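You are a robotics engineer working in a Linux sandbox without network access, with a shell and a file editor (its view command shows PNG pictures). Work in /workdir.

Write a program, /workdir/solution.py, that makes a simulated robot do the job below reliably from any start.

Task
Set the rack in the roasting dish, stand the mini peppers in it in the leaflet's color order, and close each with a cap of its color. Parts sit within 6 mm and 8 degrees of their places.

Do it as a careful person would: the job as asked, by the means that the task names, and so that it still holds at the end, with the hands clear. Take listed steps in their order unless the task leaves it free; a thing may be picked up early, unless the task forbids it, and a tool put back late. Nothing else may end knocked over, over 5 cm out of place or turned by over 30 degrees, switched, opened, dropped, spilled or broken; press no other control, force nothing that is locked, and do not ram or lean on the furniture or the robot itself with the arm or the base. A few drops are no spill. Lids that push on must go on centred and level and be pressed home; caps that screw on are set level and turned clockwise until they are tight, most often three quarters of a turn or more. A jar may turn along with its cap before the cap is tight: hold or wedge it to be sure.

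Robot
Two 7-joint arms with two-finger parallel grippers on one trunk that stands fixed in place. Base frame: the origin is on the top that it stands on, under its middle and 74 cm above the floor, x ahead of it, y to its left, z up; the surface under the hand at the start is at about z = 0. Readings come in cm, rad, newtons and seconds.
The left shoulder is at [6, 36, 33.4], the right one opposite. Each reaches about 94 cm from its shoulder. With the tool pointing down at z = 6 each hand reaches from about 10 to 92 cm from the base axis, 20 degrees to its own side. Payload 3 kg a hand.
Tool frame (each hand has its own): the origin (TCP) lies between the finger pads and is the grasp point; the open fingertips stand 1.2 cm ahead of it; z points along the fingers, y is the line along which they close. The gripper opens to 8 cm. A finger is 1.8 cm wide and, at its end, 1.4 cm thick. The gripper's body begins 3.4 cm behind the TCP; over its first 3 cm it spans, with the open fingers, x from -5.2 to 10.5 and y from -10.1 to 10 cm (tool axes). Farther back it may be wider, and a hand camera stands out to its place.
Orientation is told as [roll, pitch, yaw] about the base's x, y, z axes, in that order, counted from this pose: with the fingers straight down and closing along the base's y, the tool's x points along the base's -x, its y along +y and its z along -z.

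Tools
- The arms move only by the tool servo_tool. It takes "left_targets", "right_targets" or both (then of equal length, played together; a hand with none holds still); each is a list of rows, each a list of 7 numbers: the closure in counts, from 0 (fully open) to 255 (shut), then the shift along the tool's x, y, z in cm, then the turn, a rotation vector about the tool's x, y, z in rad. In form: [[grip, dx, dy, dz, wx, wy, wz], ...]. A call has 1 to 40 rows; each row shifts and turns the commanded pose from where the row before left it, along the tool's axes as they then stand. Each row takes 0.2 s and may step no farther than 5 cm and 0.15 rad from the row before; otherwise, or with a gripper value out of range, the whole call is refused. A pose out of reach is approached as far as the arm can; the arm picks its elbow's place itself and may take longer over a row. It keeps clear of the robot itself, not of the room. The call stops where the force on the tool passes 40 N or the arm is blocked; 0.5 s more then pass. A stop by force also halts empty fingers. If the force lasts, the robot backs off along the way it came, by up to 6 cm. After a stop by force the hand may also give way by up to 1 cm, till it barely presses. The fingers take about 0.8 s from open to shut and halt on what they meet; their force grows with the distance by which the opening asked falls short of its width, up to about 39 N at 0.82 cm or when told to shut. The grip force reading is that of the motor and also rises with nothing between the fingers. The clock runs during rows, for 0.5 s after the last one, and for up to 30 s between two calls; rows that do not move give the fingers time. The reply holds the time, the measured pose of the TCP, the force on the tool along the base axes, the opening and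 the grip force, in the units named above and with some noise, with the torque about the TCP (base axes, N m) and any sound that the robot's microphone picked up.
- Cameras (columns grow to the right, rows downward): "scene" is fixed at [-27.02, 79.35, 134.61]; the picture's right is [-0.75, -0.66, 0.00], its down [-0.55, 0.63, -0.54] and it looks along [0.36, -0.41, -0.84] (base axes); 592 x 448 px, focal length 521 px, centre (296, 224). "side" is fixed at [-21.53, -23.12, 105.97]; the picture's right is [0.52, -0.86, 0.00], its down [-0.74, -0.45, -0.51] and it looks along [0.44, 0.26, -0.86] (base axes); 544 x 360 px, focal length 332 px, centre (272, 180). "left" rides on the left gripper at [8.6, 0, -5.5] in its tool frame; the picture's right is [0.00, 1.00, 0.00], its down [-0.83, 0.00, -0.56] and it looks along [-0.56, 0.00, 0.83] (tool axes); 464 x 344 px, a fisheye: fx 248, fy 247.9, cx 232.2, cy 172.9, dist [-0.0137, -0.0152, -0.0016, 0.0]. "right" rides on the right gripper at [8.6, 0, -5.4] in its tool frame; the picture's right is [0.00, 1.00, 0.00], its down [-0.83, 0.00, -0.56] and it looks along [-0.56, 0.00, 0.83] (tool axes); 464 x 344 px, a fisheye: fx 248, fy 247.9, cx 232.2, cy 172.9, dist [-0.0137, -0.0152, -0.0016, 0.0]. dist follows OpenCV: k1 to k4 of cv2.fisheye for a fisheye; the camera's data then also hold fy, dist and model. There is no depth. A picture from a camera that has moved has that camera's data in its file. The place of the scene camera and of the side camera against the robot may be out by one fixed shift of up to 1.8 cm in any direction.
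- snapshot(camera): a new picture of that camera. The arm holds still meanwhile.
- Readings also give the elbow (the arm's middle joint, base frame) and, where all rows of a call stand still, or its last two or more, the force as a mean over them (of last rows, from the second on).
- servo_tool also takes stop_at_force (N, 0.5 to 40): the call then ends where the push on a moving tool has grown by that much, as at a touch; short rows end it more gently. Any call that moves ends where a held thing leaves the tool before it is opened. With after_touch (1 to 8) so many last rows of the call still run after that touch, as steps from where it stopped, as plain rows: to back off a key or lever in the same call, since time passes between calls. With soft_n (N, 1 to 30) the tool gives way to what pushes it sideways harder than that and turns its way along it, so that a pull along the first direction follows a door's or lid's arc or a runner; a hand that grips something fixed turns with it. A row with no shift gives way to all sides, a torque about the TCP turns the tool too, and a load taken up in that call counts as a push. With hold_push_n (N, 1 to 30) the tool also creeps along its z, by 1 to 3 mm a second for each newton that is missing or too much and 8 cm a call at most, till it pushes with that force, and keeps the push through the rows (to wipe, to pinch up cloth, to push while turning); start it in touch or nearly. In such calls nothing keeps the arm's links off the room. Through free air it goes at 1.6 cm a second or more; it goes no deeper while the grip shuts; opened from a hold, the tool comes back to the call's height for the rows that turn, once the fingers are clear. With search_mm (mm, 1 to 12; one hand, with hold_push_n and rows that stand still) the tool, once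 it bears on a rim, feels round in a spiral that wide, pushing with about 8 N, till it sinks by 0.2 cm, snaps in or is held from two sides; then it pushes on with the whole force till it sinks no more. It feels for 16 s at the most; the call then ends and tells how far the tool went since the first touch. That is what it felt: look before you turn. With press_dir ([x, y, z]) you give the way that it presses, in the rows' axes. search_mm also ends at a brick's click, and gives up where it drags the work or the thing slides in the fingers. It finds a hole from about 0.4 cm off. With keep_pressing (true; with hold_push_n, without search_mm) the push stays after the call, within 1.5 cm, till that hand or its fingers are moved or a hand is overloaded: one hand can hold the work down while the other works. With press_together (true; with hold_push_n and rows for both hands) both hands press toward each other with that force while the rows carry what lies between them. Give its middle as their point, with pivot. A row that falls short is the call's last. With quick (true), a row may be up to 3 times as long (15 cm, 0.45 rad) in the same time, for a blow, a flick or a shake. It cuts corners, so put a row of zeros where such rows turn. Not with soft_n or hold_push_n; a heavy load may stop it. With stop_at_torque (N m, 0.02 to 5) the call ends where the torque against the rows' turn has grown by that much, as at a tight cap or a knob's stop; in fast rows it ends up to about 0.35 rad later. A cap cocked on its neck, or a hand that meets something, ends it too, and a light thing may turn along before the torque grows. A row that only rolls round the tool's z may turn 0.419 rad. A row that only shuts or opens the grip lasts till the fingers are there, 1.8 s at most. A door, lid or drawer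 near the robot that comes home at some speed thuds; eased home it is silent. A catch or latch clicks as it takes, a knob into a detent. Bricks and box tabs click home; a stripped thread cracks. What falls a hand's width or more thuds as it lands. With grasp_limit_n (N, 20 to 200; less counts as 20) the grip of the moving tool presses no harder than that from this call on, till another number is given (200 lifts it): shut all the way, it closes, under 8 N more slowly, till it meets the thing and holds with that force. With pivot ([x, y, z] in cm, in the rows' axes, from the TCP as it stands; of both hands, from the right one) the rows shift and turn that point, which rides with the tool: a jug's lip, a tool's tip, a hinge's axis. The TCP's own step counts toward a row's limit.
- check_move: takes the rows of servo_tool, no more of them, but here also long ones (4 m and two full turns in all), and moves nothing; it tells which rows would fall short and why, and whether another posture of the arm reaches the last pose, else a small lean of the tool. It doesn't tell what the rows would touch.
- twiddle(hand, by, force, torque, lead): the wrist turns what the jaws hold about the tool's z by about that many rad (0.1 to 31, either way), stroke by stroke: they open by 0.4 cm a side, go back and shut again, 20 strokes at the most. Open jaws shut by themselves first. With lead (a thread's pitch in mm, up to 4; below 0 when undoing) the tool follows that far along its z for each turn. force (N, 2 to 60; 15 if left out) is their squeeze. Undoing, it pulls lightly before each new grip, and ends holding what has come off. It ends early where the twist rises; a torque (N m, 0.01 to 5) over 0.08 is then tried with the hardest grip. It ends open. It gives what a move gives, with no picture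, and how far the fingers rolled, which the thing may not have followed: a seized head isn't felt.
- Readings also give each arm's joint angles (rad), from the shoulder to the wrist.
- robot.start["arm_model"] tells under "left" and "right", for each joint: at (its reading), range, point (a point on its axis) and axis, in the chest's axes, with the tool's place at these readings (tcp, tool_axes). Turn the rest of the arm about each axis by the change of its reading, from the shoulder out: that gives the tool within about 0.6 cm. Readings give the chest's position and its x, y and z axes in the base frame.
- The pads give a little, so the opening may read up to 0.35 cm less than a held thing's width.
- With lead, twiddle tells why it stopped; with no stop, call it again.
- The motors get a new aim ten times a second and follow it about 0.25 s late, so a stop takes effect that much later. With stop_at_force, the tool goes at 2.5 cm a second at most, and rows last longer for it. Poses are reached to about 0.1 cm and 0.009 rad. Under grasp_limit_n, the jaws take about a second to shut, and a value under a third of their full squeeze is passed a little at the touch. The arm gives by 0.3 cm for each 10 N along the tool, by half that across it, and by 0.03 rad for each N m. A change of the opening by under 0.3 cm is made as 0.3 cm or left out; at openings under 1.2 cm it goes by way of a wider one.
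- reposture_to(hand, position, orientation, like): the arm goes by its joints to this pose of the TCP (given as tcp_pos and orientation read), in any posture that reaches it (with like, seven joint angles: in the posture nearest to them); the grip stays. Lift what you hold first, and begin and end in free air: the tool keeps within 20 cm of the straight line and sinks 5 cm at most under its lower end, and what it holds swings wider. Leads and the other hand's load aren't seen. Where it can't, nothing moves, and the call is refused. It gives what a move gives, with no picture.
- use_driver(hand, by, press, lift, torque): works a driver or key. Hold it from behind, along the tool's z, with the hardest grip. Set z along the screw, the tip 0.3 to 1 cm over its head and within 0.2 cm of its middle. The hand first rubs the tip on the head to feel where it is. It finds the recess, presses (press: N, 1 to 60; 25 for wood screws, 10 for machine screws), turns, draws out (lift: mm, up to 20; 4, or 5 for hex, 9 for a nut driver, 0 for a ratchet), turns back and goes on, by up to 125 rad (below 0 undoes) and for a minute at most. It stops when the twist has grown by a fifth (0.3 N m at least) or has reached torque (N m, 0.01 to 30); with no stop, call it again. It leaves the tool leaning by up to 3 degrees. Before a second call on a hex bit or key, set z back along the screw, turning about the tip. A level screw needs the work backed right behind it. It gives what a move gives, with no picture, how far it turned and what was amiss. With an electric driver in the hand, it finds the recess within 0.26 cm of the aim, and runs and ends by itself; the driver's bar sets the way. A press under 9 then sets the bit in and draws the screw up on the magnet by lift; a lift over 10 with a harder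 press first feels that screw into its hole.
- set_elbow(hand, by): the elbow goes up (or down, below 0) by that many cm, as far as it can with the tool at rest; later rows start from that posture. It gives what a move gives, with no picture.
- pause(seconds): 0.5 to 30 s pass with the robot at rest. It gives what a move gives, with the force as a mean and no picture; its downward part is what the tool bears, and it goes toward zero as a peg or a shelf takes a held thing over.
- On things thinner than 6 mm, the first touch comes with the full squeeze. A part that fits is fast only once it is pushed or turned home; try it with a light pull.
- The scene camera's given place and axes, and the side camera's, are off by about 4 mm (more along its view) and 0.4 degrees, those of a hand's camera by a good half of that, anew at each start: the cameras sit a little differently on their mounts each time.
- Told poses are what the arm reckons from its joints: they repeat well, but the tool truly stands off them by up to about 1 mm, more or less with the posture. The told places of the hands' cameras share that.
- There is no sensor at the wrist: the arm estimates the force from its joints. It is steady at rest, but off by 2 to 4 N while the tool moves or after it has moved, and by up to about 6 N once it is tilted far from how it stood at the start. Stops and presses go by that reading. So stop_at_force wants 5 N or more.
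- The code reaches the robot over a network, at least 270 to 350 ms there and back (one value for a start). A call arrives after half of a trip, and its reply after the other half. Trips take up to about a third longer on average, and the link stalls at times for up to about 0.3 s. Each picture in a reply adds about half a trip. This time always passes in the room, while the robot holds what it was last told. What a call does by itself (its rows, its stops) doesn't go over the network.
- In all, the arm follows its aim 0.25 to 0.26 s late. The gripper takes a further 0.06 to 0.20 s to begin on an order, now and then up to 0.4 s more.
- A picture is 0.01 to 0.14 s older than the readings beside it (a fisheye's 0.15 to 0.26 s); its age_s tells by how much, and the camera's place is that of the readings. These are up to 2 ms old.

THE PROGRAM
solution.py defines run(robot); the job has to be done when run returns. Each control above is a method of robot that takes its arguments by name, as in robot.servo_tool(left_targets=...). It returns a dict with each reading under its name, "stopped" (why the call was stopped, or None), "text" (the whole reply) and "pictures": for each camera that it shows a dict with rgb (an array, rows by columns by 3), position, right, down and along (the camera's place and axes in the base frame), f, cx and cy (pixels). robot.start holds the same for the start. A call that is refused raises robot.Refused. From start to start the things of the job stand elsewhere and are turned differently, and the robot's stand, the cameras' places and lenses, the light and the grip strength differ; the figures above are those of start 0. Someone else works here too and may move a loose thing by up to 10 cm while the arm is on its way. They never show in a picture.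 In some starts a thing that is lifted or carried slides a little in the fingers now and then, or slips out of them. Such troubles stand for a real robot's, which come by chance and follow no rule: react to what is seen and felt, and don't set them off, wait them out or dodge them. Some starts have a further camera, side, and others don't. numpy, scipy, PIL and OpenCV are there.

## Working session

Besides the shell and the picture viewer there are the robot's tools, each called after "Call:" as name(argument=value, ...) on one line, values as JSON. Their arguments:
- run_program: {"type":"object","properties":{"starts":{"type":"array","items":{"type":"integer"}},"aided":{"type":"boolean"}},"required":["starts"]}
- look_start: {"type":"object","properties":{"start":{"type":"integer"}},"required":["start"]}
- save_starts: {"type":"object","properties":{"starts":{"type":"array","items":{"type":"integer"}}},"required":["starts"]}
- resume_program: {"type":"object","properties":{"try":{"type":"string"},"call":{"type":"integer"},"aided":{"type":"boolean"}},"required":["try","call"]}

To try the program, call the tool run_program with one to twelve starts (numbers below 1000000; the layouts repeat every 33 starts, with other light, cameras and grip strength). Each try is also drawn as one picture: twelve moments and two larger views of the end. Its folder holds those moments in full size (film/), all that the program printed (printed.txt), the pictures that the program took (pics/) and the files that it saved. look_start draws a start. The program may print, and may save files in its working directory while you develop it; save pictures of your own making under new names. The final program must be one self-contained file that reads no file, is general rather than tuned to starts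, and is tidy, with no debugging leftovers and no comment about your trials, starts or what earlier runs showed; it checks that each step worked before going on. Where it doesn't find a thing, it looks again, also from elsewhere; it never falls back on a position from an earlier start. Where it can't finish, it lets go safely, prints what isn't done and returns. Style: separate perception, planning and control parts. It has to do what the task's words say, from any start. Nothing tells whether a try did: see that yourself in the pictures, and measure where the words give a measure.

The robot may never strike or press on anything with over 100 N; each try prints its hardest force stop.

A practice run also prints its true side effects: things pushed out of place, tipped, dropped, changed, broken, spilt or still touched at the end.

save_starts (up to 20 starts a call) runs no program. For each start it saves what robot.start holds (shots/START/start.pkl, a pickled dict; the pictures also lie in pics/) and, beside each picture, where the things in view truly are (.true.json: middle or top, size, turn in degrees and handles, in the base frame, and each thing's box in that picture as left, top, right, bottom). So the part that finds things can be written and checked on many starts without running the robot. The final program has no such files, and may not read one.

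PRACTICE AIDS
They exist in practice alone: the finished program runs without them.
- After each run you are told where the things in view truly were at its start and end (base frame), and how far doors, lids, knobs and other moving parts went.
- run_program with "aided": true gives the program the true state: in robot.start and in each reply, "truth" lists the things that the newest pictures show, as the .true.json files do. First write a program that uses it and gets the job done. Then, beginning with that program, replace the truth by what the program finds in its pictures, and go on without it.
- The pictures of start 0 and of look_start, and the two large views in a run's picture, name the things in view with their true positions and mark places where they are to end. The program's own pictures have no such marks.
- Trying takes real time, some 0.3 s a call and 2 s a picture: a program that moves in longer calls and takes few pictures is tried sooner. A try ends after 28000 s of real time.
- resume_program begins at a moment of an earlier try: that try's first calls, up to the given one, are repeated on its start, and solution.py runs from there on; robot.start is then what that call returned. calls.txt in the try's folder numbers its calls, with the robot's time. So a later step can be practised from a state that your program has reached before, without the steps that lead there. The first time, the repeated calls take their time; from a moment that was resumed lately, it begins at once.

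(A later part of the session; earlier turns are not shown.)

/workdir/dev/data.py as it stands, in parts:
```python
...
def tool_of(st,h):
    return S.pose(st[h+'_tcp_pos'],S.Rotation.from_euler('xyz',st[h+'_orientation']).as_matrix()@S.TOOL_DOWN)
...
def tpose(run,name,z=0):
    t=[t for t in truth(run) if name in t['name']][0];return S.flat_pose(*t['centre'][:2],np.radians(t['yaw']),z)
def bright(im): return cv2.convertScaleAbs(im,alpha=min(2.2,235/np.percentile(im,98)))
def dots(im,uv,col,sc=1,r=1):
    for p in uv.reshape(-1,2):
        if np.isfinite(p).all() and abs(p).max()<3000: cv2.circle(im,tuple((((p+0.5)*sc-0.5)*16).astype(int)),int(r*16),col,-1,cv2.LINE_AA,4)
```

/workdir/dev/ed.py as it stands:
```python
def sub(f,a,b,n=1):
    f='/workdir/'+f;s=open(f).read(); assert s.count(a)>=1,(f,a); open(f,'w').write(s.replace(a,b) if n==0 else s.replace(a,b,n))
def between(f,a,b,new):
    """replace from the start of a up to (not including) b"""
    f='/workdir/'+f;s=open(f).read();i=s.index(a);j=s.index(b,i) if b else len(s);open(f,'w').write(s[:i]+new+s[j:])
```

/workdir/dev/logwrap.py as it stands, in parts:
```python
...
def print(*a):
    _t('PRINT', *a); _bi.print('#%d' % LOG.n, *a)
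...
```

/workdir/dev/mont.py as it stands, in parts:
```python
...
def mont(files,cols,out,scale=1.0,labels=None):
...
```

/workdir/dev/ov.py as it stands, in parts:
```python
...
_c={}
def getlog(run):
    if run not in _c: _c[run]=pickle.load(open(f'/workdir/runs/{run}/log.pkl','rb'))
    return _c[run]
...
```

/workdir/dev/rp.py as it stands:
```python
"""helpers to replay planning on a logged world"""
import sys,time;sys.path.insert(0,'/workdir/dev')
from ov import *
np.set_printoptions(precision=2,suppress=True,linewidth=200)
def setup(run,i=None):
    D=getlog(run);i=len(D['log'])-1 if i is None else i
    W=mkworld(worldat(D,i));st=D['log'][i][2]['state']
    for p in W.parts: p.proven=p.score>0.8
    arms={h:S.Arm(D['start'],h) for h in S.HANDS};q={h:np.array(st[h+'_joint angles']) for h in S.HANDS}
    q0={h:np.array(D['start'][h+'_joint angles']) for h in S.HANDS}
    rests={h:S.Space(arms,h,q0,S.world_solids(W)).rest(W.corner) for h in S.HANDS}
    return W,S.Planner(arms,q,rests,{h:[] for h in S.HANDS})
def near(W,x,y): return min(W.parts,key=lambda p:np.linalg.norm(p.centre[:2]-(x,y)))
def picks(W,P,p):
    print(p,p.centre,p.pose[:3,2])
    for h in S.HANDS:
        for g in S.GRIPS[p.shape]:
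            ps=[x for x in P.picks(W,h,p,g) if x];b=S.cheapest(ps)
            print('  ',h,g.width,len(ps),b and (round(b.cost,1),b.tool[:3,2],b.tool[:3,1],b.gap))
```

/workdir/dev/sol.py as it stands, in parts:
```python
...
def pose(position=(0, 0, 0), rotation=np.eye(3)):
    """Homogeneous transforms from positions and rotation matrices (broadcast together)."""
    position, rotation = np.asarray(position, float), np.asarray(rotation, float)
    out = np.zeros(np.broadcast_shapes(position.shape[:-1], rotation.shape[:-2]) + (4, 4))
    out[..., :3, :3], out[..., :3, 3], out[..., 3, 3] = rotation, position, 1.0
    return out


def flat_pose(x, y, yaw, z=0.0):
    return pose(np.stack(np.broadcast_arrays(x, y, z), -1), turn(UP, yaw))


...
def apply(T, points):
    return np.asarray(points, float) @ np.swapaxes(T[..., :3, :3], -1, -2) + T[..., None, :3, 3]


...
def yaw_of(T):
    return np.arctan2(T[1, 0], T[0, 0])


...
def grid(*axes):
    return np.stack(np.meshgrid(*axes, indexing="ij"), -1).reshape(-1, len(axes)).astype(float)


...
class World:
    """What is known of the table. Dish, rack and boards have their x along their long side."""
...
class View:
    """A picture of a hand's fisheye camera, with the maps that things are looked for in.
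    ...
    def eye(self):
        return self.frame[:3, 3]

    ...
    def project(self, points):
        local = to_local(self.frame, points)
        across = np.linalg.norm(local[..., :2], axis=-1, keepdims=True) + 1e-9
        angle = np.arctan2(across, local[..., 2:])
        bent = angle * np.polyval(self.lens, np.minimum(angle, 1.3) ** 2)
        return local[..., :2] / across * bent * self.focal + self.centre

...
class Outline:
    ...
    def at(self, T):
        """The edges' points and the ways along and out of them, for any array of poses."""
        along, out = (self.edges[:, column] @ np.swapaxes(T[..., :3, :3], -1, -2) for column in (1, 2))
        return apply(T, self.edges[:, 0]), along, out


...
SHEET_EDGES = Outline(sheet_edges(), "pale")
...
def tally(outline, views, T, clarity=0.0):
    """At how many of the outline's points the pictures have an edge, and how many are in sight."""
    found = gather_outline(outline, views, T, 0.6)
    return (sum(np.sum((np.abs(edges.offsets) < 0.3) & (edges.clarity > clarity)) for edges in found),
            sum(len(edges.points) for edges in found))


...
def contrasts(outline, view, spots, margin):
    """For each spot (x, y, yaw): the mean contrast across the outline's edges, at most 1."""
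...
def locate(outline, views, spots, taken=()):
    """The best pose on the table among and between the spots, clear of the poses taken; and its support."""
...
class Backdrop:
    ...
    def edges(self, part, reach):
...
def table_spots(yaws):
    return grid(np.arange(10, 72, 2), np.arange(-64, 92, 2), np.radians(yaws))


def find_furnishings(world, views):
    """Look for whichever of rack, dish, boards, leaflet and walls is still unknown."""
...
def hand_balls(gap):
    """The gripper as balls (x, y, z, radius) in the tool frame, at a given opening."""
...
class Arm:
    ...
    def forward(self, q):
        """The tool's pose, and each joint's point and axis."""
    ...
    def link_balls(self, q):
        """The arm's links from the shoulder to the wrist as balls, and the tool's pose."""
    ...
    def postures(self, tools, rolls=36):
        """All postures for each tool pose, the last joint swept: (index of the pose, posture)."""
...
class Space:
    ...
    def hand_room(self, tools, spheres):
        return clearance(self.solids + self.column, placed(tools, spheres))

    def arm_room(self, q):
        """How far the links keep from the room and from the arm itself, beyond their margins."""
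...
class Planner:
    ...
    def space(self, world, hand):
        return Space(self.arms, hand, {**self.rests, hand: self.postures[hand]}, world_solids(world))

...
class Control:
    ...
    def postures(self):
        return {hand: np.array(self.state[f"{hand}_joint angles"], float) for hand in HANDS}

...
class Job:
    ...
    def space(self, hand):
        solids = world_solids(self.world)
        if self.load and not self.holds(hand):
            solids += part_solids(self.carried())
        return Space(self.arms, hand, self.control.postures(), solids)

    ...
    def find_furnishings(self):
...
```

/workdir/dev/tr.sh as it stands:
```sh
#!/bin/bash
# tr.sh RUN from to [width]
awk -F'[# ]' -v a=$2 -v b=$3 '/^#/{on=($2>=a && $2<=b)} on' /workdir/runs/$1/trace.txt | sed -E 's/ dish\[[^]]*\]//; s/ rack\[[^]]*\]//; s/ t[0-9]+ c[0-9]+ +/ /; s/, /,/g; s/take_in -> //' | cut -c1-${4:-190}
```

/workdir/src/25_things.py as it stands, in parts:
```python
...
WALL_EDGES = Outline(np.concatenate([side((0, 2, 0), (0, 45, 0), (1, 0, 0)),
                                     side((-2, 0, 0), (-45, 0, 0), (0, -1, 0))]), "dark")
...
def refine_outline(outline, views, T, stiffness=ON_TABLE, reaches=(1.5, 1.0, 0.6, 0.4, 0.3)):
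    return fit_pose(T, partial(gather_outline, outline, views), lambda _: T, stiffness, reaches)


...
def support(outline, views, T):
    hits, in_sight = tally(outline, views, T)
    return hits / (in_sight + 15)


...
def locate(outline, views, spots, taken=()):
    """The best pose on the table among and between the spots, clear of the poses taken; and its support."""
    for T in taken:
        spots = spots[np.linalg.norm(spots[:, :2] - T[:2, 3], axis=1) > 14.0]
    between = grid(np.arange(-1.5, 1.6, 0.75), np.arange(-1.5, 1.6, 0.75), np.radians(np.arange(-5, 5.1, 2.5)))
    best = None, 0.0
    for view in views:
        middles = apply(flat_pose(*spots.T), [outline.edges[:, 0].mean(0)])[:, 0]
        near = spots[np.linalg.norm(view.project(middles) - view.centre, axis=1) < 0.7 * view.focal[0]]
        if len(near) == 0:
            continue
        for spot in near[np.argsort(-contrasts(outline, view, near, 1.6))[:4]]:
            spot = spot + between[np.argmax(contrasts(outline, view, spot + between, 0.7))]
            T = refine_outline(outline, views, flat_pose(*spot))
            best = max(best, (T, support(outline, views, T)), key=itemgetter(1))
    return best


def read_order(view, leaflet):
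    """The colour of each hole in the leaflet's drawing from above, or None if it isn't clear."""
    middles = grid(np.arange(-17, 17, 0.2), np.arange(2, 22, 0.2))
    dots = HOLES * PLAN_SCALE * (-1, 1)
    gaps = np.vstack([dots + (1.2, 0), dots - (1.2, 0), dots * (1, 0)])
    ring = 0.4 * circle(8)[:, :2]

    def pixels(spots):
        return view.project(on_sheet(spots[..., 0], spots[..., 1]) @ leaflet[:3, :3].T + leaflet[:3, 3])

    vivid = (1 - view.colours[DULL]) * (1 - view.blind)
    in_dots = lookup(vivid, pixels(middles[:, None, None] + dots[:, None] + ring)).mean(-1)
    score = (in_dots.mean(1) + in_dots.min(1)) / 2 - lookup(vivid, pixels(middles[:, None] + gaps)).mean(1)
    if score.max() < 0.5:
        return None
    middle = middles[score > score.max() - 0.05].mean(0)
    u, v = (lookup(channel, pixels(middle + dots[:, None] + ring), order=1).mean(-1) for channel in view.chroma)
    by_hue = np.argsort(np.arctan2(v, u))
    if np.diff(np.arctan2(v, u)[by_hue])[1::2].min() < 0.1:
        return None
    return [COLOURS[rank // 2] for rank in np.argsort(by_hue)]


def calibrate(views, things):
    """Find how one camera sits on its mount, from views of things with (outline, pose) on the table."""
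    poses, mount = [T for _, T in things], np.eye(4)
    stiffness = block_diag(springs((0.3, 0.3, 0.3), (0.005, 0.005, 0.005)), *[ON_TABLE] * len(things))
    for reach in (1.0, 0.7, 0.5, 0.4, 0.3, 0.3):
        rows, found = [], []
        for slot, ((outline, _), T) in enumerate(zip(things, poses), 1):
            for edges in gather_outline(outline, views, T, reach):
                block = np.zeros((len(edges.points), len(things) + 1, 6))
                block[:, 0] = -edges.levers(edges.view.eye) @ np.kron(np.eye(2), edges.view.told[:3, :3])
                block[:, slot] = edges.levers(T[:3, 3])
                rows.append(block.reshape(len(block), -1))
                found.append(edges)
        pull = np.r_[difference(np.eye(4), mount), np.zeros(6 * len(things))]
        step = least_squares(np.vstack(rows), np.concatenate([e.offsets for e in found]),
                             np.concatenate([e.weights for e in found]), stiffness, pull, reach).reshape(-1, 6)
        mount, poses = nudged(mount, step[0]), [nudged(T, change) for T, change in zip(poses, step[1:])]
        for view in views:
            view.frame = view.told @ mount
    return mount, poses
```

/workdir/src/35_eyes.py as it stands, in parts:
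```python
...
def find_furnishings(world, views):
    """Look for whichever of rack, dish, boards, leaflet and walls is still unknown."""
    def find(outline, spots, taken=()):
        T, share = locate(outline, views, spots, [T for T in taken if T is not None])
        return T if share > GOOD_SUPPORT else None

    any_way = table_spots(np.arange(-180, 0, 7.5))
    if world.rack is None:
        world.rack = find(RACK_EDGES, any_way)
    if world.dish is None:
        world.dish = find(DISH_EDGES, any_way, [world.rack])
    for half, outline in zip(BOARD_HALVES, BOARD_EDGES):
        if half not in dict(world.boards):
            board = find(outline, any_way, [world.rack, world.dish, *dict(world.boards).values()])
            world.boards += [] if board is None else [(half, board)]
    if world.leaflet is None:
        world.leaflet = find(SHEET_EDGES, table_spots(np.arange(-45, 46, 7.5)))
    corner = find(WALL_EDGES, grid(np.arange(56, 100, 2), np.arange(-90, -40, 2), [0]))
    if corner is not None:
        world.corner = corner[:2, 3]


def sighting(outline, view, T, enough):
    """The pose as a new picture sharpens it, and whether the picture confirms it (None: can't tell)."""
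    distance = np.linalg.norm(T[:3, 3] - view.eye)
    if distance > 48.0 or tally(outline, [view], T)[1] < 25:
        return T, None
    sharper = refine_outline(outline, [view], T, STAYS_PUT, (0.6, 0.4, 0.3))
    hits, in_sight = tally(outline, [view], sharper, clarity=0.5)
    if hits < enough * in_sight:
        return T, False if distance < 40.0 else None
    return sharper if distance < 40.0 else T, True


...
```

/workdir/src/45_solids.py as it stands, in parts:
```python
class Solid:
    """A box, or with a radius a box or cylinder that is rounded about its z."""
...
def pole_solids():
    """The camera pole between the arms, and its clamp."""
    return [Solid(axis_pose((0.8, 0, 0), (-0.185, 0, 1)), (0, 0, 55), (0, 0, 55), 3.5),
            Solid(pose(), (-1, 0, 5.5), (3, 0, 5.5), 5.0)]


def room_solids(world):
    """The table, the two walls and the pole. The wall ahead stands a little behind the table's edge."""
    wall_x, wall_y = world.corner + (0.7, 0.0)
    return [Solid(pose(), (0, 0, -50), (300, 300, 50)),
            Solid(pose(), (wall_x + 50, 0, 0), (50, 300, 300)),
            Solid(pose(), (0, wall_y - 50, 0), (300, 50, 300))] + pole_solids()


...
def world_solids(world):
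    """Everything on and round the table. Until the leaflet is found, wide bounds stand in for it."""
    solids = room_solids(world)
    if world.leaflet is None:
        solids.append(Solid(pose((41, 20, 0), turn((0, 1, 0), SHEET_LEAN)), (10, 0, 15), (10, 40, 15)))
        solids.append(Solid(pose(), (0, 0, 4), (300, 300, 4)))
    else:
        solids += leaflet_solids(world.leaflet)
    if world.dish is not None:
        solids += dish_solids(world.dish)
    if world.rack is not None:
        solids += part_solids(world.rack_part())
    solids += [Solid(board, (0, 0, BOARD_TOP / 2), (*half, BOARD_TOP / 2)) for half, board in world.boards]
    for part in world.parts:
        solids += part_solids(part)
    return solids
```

View /workdir/view/a.png

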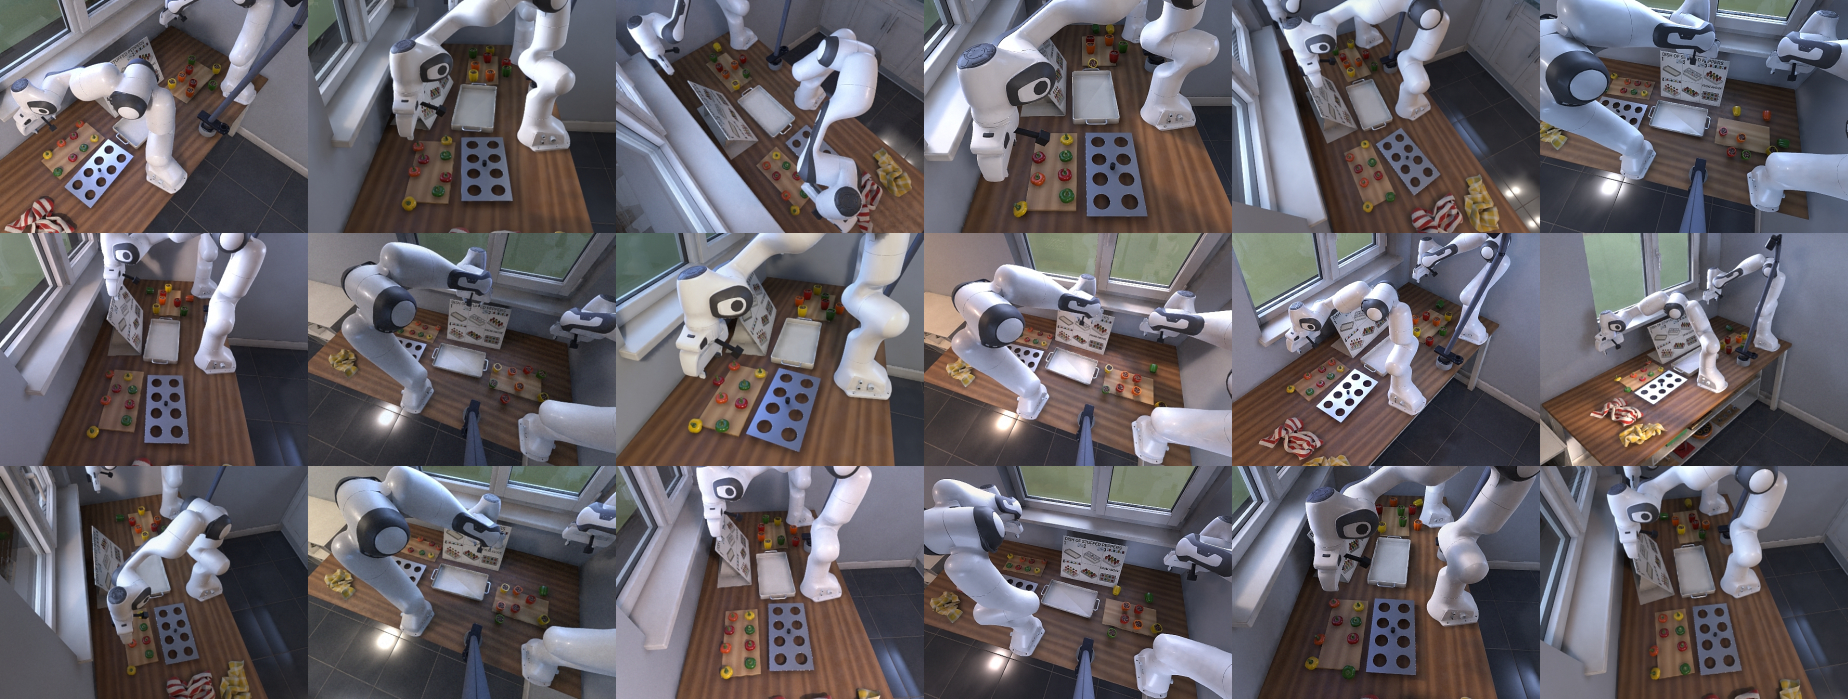

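```bash
cd /workdir && export OMP_NUM_THREADS=1; dev/tr.sh 016_start3 64 77 170; cd dev; python3 - <<'E'
from rp import *
D=getlog('016_start3');i=[k for k,l in enumerate(D['log']) if int(l[0][1:])>66][0]
W,P=setup('016_start3',i);q=P.postures['right'];print(D['log'][i][0],q,P.arms['right'].limits.T)
sp=P.space(W,'right');print(sp.arm_room(q),sp.hand_room(sp.arm.forward(q)[0],S.hand_balls(6)),sp.arm.link_balls(q)[0][4:])
for r in ('016_start5','016_start8'):
    D=getlog(r);print(r,len(D['log']),D['worlds'].keys())
E
cd ..; dev/tr.sh 016_start5 0 30 120 | tail -12;  dev/tr.sh 016_start8 0 30 120 | tail -9
```

```text
#64 pic21 9P 8C
#64 next_move -> green pepper hole 6 cost 5.2
#65 repos right [46.82,-8.69,30.3] gap 6.03 F [0.0,-3.4,-0.4]   
#66 repos right [46.46,-36.53,13.4] gap 6.03 F [1.8,0.3,1.1]   STOP stopped (right hand): the arm was blocked; the commanded pose is now the measured one
#66 TEXT ['the right wrist leant on something,up to 89 N']
#67 repos right [45.34,-38.85,12.07] gap 6.03 F [0.0,0.2,2.1]   
#68 servo right [45.35,-38.84,12.15] gap 7.33 F [0.1,1.1,3.8]   
#69 pic22 9P 8C
#69 take green pepper c[44.24,-38.62,2.58] tilt73 s0.99 v3 | right tcp[45.4,-38.9,3.2] z[-0.67,0.13,-0.73] cost0.9 | right tcp[25.7,21.7,4.6] z[-0.19,0.46,-0.87] cost2.9
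#70 servo right [45.49,-38.86,9.15] gap 7.33 F [1.5,-0.1,1.9]   
#71 servo right [45.44,-38.86,3.25] gap 7.33 F [1.4,0.2,2.4] {'stop_at_force': 8.0}  
#72 servo right [45.43,-38.82,3.21] gap 4.84 F [2.4,-2.6,2.9] {'grasp_limit_n': 20}  
#73 servo right [45.41,-38.85,12.17] gap 4.8 F [1.9,0.0,-0.3]   
#73 plan_place -> right tcp[25.7,21.6,4.6] z[-0.19,0.47,-0.86] cost2.9
#74 repos right [43.34,-18.55,16.7] gap 4.8 F [2.6,-0.5,0.3]   
#75 repos right [25.7,21.61,13.62] gap 4.8 F [3.2,-0.7,-0.8]   
#76 pic23 8P 8C LOAD green pepper c[25.79,22.07,12.31] tilt7 s0.93 v1 intool[2.01,-0.02,3.68]
#76 plan_place -> None
#76 PRINT Trying again: the green pepper could not be set down there.
#76 plan_place -> None
#76 plan_place -> right tcp[48.4,-20.5,4.1] z[-0.55,0.21,-0.81] cost2.6
#76 plan_place -> right tcp[48.4,-20.5,4.1] z[-0.55,0.21,-0.81] cost2.6
#77 repos right [36.15,0.67,24.1] gap 4.8 F [0.4,-0.2,0.9]   
#69 [-0.11  0.42  0.01  2.1   0.07  1.48  0.05] [[-2.86 -1.73 -2.86  0.1  -2.86 -0.58 -3.65]
 [ 2.86  1.73  2.86  3.04  2.86  3.12  2.08]]
3.5915555170734184 5.608925580082125 [[ 26.87 -33.02  58.91   6.  ]
 [ 25.78 -43.37  58.89   6.  ]
 [ 38.41 -39.46  55.99   6.2 ]
 [ 42.67 -38.4   50.33   6.  ]
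 [ 47.4  -34.37  44.8    4.6 ]
 [ 51.73 -32.81  39.16   4.2 ]
 [ 56.17 -34.26  32.59   6.  ]
 [ 55.07 -41.17  32.31   5.4 ]
 [ 59.52 -41.57  24.54   5.4 ]
 [ 63.62 -42.36  28.13   5.6 ]]
016_start5 7 dict_keys([])
016_start8 6 dict_keys([])
#8 repos right [41.99,-35.81,43.4] gap 7.99 F [-0.2,1.7,-0.8]   
#9 repos left [58.69,53.11,24.39] gap 7.99 F [-1.5,-1.0,-0.1]  dq[-0.2,-0.0,0.2,0.0,-0.0,-0.0,0.0] 
#11 repos left [41.92,61.06,43.38] gap 7.99 F [-0.9,0.2,-0.7]   
#12 repos left [59.53,53.09,23.59] gap 7.99 F [-1.2,-0.6,-1.7]   
#14 repos left [42.05,60.92,43.4] gap 7.99 F [-1.9,-0.9,-0.5]   
#15 repos left [57.29,65.07,25.74] gap 7.99 F [-1.4,-0.4,-1.4]   
#17 repos left [42.05,60.95,43.39] gap 7.99 F [-1.9,-0.4,0.6]   
#18 repos left [58.61,75.06,24.34] gap 7.99 F [-2.5,-0.4,-1.5]   
#19 PRINT Giving up: the leaflet's colour order can't be read.
#19 stand_back 
#20 repos left [41.98,60.98,43.36] gap 7.99 F [-1.1,-1.0,0.7]   
#20 PRINT Not in place: the rack,all peppers,all caps.
#9 repos left [15.89,45.15,36.03] gap 8.0 F [0.8,0.8,-0.5]   
#11 repos left [41.98,61.03,43.37] gap 8.0 F [0.1,1.7,0.3]   
#12 repos left [17.6,57.2,29.98] gap 8.0 F [1.5,0.5,-0.9]   
#14 repos left [41.87,61.11,43.38] gap 8.0 F [1.6,0.3,0.6]   
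#15 repos left [16.15,67.11,21.95] gap 8.0 F [-0.4,-0.3,-0.5]   
#16 PRINT Giving up: the leaflet's colour order can't be read.
#16 stand_back 
#17 repos left [41.84,61.11,43.38] gap 8.0 F [1.1,1.6,-0.1]   
#17 PRINT Not in place: the rack,all peppers,all caps.
```

```bash
cd /workdir/dev && export OMP_NUM_THREADS=1; cat > e6.py <<'E'
from rp import *
def mk(D,i):
    t,h,r=D['log'][i];st=r['state']
    v=S.View(r['pictures'][h],h,data.tool_of(st,h),st[h+'_finger_gap'],np.eye(4));v.bgr=data.bgr(r['pictures'][h]);return v
ims=[]
for r in ('016_start5','016_start8'):
    D=getlog(r);vs=[mk(D,i) for i in range(3)];W=S.World();S.find_furnishings(W,vs)
    print(r,W.leaflet[:2,3],np.degrees(S.yaw_of(W.leaflet)),S.tally(S.SHEET_EDGES,vs,W.leaflet),W.corner)
    for v in vs:
        im=bright(v.bgr).copy();dots(im,v.project(S.SHEET_EDGES.at(W.leaflet)[0]),(0,0,255),1,1);ims.append(im)
mont(ims,3,'/workdir/view/a.png',1.1)
E
python3 e6.py
```

```text
016_start5 [68.17 65.1 ] 0.07035390233134195 (np.int64(66), 74) [ 67.46 -52.81]
016_start8 [17.72 57.19] 1.8375009284465236 (np.int64(82), 118) [ 72.71 -58.2 ]
```

View /workdir/view/a.png

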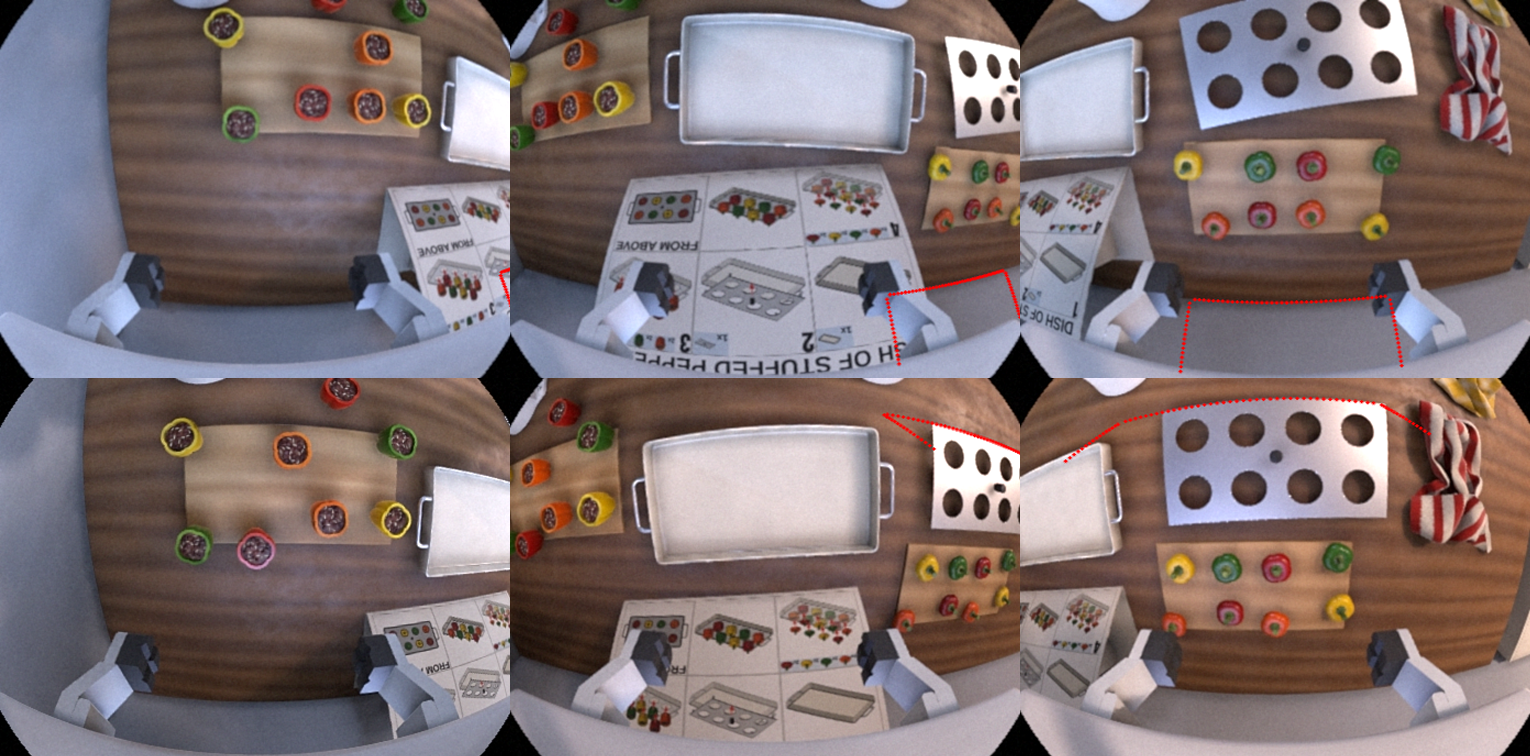

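```bash
cd /workdir/dev && export OMP_NUM_THREADS=1; cat > e6.py <<'E'
from rp import *
import glob,os
def mk(D,i):
    t,h,r=D['log'][i];st=r['state']
    v=S.View(r['pictures'][h],h,data.tool_of(st,h),st[h+'_finger_gap'],np.eye(4));v.bgr=data.bgr(r['pictures'][h]);return v
for r in sorted(glob.glob('/workdir/runs/016*'))+['015_start19','015_start4','015_start28','014_start6','013_start0','013_start1']:
    r=os.path.basename(r);D=getlog(r);vs=[mk(D,i) for i in range(3)];spots=S.table_spots(np.arange(-45,46,7.5))
    out=[]
    for name,sp in (('near',spots[(abs(spots[:,0]-46)<9)&(abs(spots[:,1]-15)<20)]),('far',spots[~((abs(spots[:,0]-46)<9)&(abs(spots[:,1]-15)<20))])):
        T,s=S.locate(S.SHEET_EDGES,vs,sp);sp1=np.array([[*T[:2,3],S.yaw_of(T)]])
        out.append('%s %s %.0f sup %.2f %s con %s'%(name,T[:2,3].round(0),np.degrees(S.yaw_of(T)),s,[int(x) for x in S.tally(S.SHEET_EDGES,vs,T)],np.array([S.contrasts(S.SHEET_EDGES,v,sp1,0.7)[0] for v in vs])))
    print(r[4:],' | '.join(out))
    del sys.modules['ov']._c[r]
E
python3 e6.py
```

```text
start10 near [45. 16.] -1 sup 0.58 [106, 168] con [0.64 0.91 0.68] | far [ 20. -14.] -2 sup 0.54 [70, 114] con [0.31 0.29 0.  ]
start17 near [44. 15.] -5 sup 0.83 [155, 172] con [0.75 0.92 0.63] | far [68. 64.] 0 sup 0.76 [65, 70] con [0.01 0.36 0.48]
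start2 near [46. 16.] -5 sup 0.86 [158, 168] con [0.63 0.92 0.65] | far [18. 59.] -0 sup 0.57 [78, 121] con [0.   0.08 0.37]
start3 near [50. 14.] 0 sup 0.84 [135, 146] con [0.6  0.76 0.68] | far [42. 65.] 3 sup 0.60 [77, 113] con [0.   0.4  0.49]
start5 near [41. 16.] 4 sup 0.70 [134, 177] con [0.66 0.95 0.49] | far [68. 65.] 0 sup 0.74 [66, 74] con [0.01 0.36 0.49]
start7 near [46. 15.] 6 sup 0.87 [154, 162] con [0.64 0.83 0.61] | far [ 73. -28.] -0 sup 0.67 [56, 69] con [ 0.56  0.28 -0.01]
start8 near [49. 13.] 4 sup 0.60 [103, 157] con [0.61 0.84 0.6 ] | far [18. 57.] 2 sup 0.62 [82, 118] con [0.   0.3  0.41]
start9 near [48. 11.] 9 sup 0.66 [115, 158] con [0.62 0.83 0.5 ] | far [40. 68.] -0 sup 0.57 [66, 100] con [0.   0.33 0.45]
start19 near [47.  2.] -10 sup 0.72 [143, 183] con [0.99 0.99 0.38] | far [20.  3.] -5 sup 0.55 [94, 157] con [0.24 0.65 0.28]
start4 near [46. 16.] 2 sup 0.85 [150, 162] con [0.68 0.78 0.58] | far [18. 66.] -0 sup 0.59 [72, 107] con [0.   0.23 0.36]
start28 near [40. 22.] -0 sup 0.81 [153, 175] con [0.56 1.   0.67] | far [ 68. -28.] -0 sup 0.76 [67, 73] con [0.52 0.36 0.02]
start6 near [46. 15.] -0 sup 0.71 [127, 164] con [0.68 0.88 0.68] | far [21. 11.] -0 sup 0.59 [96, 147] con [0.29 0.46 0.28]
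start0 near [44.  8.] -4 sup 0.86 [164, 176] con [0.78 1.   0.44] | far [40. 65.] -0 sup 0.58 [76, 116] con [0.   0.38 0.45]
start1 near [49. 14.] -10 sup 0.88 [153, 159] con [0.76 0.84 0.6 ] | far [22. 20.] -3 sup 0.56 [101, 164] con [0.31 0.57 0.41]
```

```bash
cd /workdir && cat > /tmp/p4.py <<'E'
import sys;sys.path.insert(0,'/workdir/dev')
from ed import *
between('src/25_things.py','    best = None, 0.0\n','def read_order','''    found = []
    for view in views:
        middles = apply(flat_pose(*spots.T), [outline.edges[:, 0].mean(0)])[:, 0]
        near = spots[np.linalg.norm(view.project(middles) - view.centre, axis=1) < 0.7 * view.focal[0]]
        for spot in near[np.argsort(-contrasts(outline, view, near, 1.6))[:6]] if len(near) else ():
            spot = spot + between[np.argmax(contrasts(outline, view, spot + between, 0.7))]
            found.append(refine_outline(outline, views, flat_pose(*spot)))
    if not found:
        return None, 0.0
    spots = np.array([(*T[:2, 3], yaw_of(T)) for T in found])
    shares = np.array([support(outline, views, T) for T in found])
    best = np.argmax(shares + np.mean([contrasts(outline, view, spots, 0.7) for view in views], 0))
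    return found[best], shares[best]


''')
between('src/35_eyes.py','    if world.leaflet is None:\n        world.leaflet = find','def sighting','''    corner = find(WALL_EDGES, grid(np.arange(56, 100, 2), np.arange(-90, -40, 2), [0]))
    if corner is not None:
        world.corner = corner[:2, 3]
    if world.leaflet is None:
        spots = table_spots(np.arange(-45, 46, 7.5))
        world.leaflet = find(SHEET_EDGES, spots[(spots[:, 0] > 26) & (spots[:, 0] < world.corner[0] - 10)])


''')
sub('src/45_solids.py','''    """The table, the two walls and the pole. The wall ahead stands a little behind the table's edge."""''','''    """The table, the walls, the window sill and the pole. The wall ahead stands just behind the table's edge."""''')
sub('src/45_solids.py','''            Solid(pose(), (0, wall_y - 50, 0), (300, 50, 300))] + pole_solids()''','''            Solid(pose(), (0, wall_y - 50, 0), (300, 50, 300)),
            Solid(pose(), (wall_x, 0, 27.5), (6.5, 300, 3.5))] + pole_solids()''')
E
python3 /tmp/p4.py; python3 dev/build.py; cd dev; export OMP_NUM_THREADS=1; cat > e8.py <<'E'
from rp import *
import glob,os
def mk(D,i):
    t,h,r=D['log'][i];st=r['state']
    v=S.View(r['pictures'][h],h,data.tool_of(st,h),st[h+'_finger_gap'],np.eye(4));v.bgr=data.bgr(r['pictures'][h]);return v
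ims=[]
for r in sys.argv[1:]:
    r=os.path.basename(r);D=getlog(r);vs=[mk(D,i) for i in range(3)];W=S.World();t=time.time();S.find_furnishings(W,vs)
    f=lambda T:'-' if T is None else '%.1f,%.1f,%.0f'%(*T[:2,3],np.degrees(S.yaw_of(T)))
    e=lambda T,n:-1 if T is None else np.linalg.norm(T[:2,3]-data.tpose(r,n)[:2,3])
    print(r[4:],'rack %.1f dish %.1f'%(e(W.rack,'rack'),e(W.dish,'dish')),'leaf',f(W.leaflet),'boards',[f(b) for h,b in W.boards],W.corner.round(1),'%.1fs'%(time.time()-t))
    if r[-2:] in ('10','t8','t9'):
        for v in vs:
            im=bright(v.bgr).copy();dots(im,v.project(S.SHEET_EDGES.at(W.leaflet)[0]),(0,0,255),1,0.7);ims.append(im[120:])
    del sys.modules['ov']._c[r]
if ims: mont(ims,3,'/workdir/view/a.png',1.2)
E
python3 e8.py ../runs/016* ../runs/015_start{19,4,28} ../runs/014_start6 ../runs/013*
```

```text
start10 rack 0.5 dish 0.8 leaf 44.5,15.7,-1 boards ['29.1,-22.9,-92', '48.2,57.6,-89'] [ 72.7 -59.7] 4.6s
start17 rack 0.4 dish 0.3 leaf 44.3,14.7,-5 boards ['25.3,-24.6,-98', '42.5,58.6,-90'] [ 67.9 -57.8] 4.4s
start2 rack 0.5 dish 0.3 leaf 46.0,16.1,-5 boards ['29.4,-17.7,-91', '49.4,63.1,-87'] [ 72.6 -52.8] 4.3s
start3 rack 0.2 dish 0.2 leaf 49.9,14.1,0 boards ['29.2,-23.6,-90', '49.7,58.2,-86'] [ 73.6 -58.3] 4.3s
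start5 rack 0.2 dish 0.2 leaf 40.9,15.7,4 boards ['24.1,-16.6,-89', '43.7,63.7,-89'] [ 67.5 -52.8] 4.5s
start7 rack 0.1 dish 0.1 leaf 45.5,14.7,6 boards ['30.2,-18.8,-90', '47.8,63.4,-90'] [ 72.7 -52.5] 4.5s
start8 rack 0.5 dish 0.4 leaf 49.1,12.8,4 boards ['28.9,-22.0,-90', '47.3,58.3,-90'] [ 72.7 -58.2] 4.1s
start9 rack 0.5 dish 0.3 leaf 48.3,11.0,9 boards ['29.3,-22.8,-90', '47.9,58.3,-90'] [ 73.1 -58.5] 4.1s
start19 rack 0.1 dish 0.1 leaf 47.0,2.1,-10 boards ['29.0,-32.6,-90', '47.3,50.1,-91'] [ 73.2 -68.2] 3.9s
start4 rack 0.4 dish 0.4 leaf 45.6,15.5,2 boards ['28.7,-17.9,-90', '47.6,63.1,-90'] [ 72.9 -53.6] 3.8s
start28 rack 0.4 dish 0.3 leaf 40.3,21.9,-0 boards ['24.0,-17.6,-90', '42.8,63.1,-90'] [ 67.9 -53. ] 3.8s
start6 rack 0.3 dish 0.3 leaf 46.3,15.2,-0 boards ['28.7,-22.4,-90', '48.2,59.4,-87'] [ 72.6 -58.4] 3.4s
start0 rack 0.3 dish 0.4 leaf 44.2,7.9,-4 boards ['28.9,-23.1,-90', '47.8,58.1,-90'] [ 73.2 -58.8] 3.5s
start1 rack 0.4 dish 0.4 leaf 49.2,13.6,-10 boards ['29.3,-22.5,-91', '47.8,58.2,-90'] [ 73.5 -58.6] 3.4s
```

View /workdir/view/a.png

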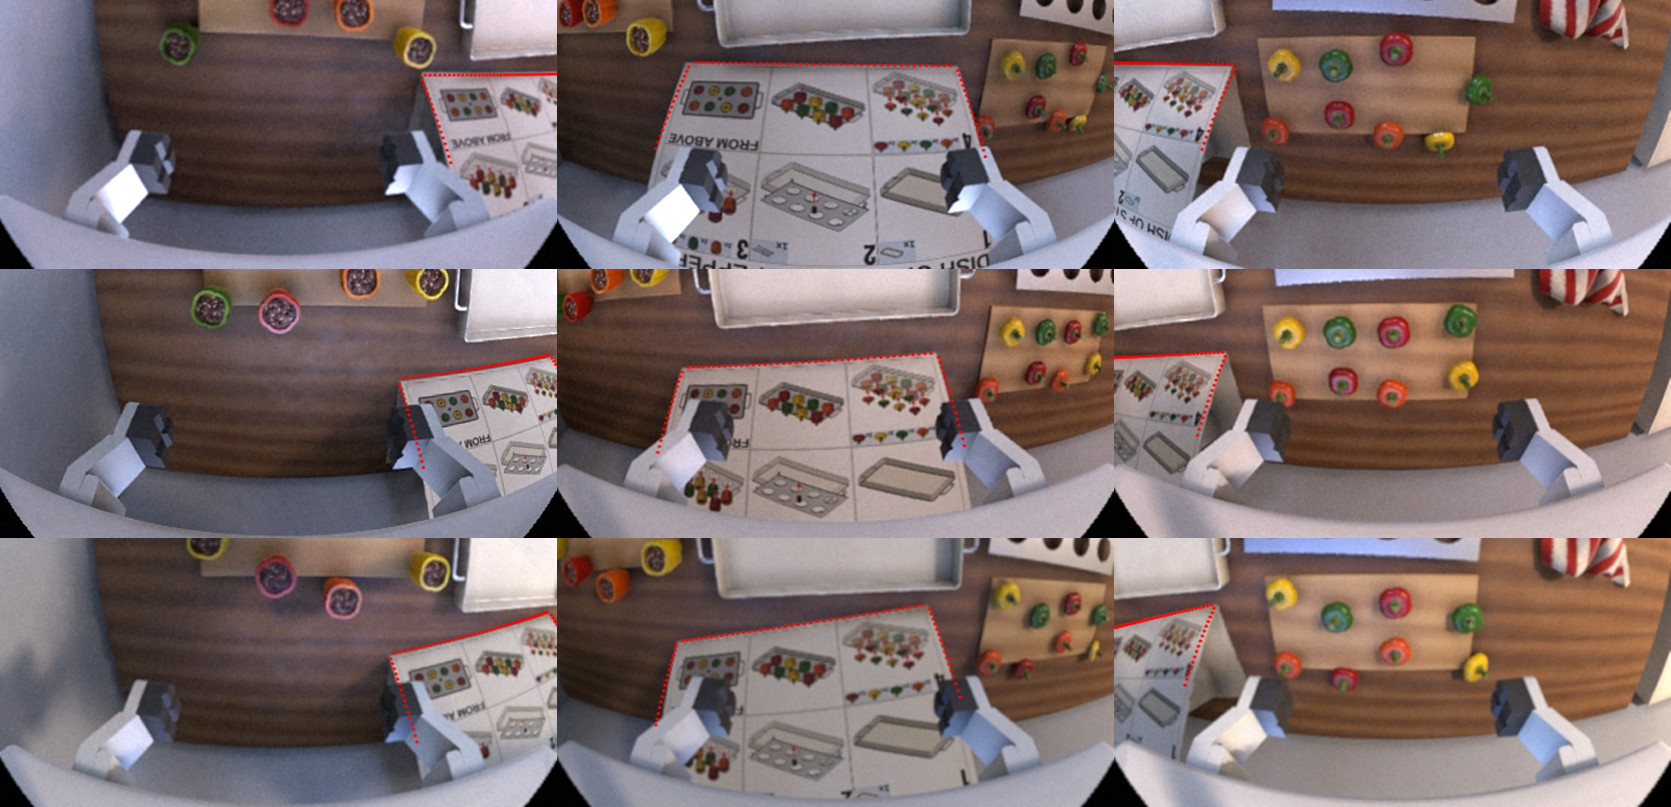

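```bash
cd /workdir/dev; export OMP_NUM_THREADS=1; cat > e6.py <<'E'
from rp import *
def mk(D,i):
    t,h,r=D['log'][i];st=r['state']
    v=S.View(r['pictures'][h],h,data.tool_of(st,h),st[h+'_finger_gap'],np.eye(4));v.bgr=data.bgr(r['pictures'][h]);return v
ims=[]
for r in ('016_start10','016_start8','016_start3'):
    D=getlog(r);vs=[mk(D,i) for i in range(3)]
    for y in (-57,-58.2,-59.5):
        T=S.refine_outline(S.WALL_EDGES,vs,S.flat_pose(72.8,y,0));sp=np.array([[*T[:2,3],S.yaw_of(T)]])
        print(r,T[:2,3],np.degrees(S.yaw_of(T)).round(1),S.tally(S.WALL_EDGES,vs,T),[S.contrasts(S.WALL_EDGES,v,sp,0.7)[0].round(2) for v in vs])
    v=vs[0];im=cv2.resize(bright(v.bgr),None,fx=2,fy=2,interpolation=cv2.INTER_CUBIC)
    for y,c in ((-58.2,(0,255,0)),(-59.7,(0,0,255))): dots(im,v.project(S.grid(np.arange(10,73,3),[y],[0])),c,2,1)
    ims.append(im[:600,100:400])
cv2.imwrite('../view/a.png',np.hstack(ims))
E
python3 e6.py
```

```text
016_start10 [ 72.79 -57.97] 0.1 (np.int64(60), 89) [np.float32(0.65), np.float32(0.14), np.float32(-0.01)]
016_start10 [ 72.77 -58.02] 0.1 (np.int64(58), 88) [np.float32(0.65), np.float32(0.14), np.float32(-0.01)]
016_start10 [ 72.7  -59.67] -0.1 (np.int64(60), 89) [np.float32(0.65), np.float32(0.14), np.float32(-0.0)]
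016_start8 [ 72.71 -58.2 ] -0.5 (np.int64(89), 90) [np.float32(0.73), np.float32(0.37), np.float32(0.01)]
016_start8 [ 72.71 -58.2 ] -0.5 (np.int64(89), 90) [np.float32(0.73), np.float32(0.37), np.float32(0.01)]
016_start8 [ 72.71 -58.2 ] -0.5 (np.int64(89), 90) [np.float32(0.73), np.float32(0.37), np.float32(0.01)]
016_start3 [ 73.61 -58.29] -0.5 (np.int64(85), 87) [np.float32(0.71), np.float32(0.34), np.float32(0.0)]
016_start3 [ 73.61 -58.29] -0.5 (np.int64(85), 87) [np.float32(0.71), np.float32(0.34), np.float32(0.0)]
016_start3 [ 73.48 -59.94] -0.7 (np.int64(76), 86) [np.float32(0.62), np.float32(0.36), np.float32(0.0)]
```

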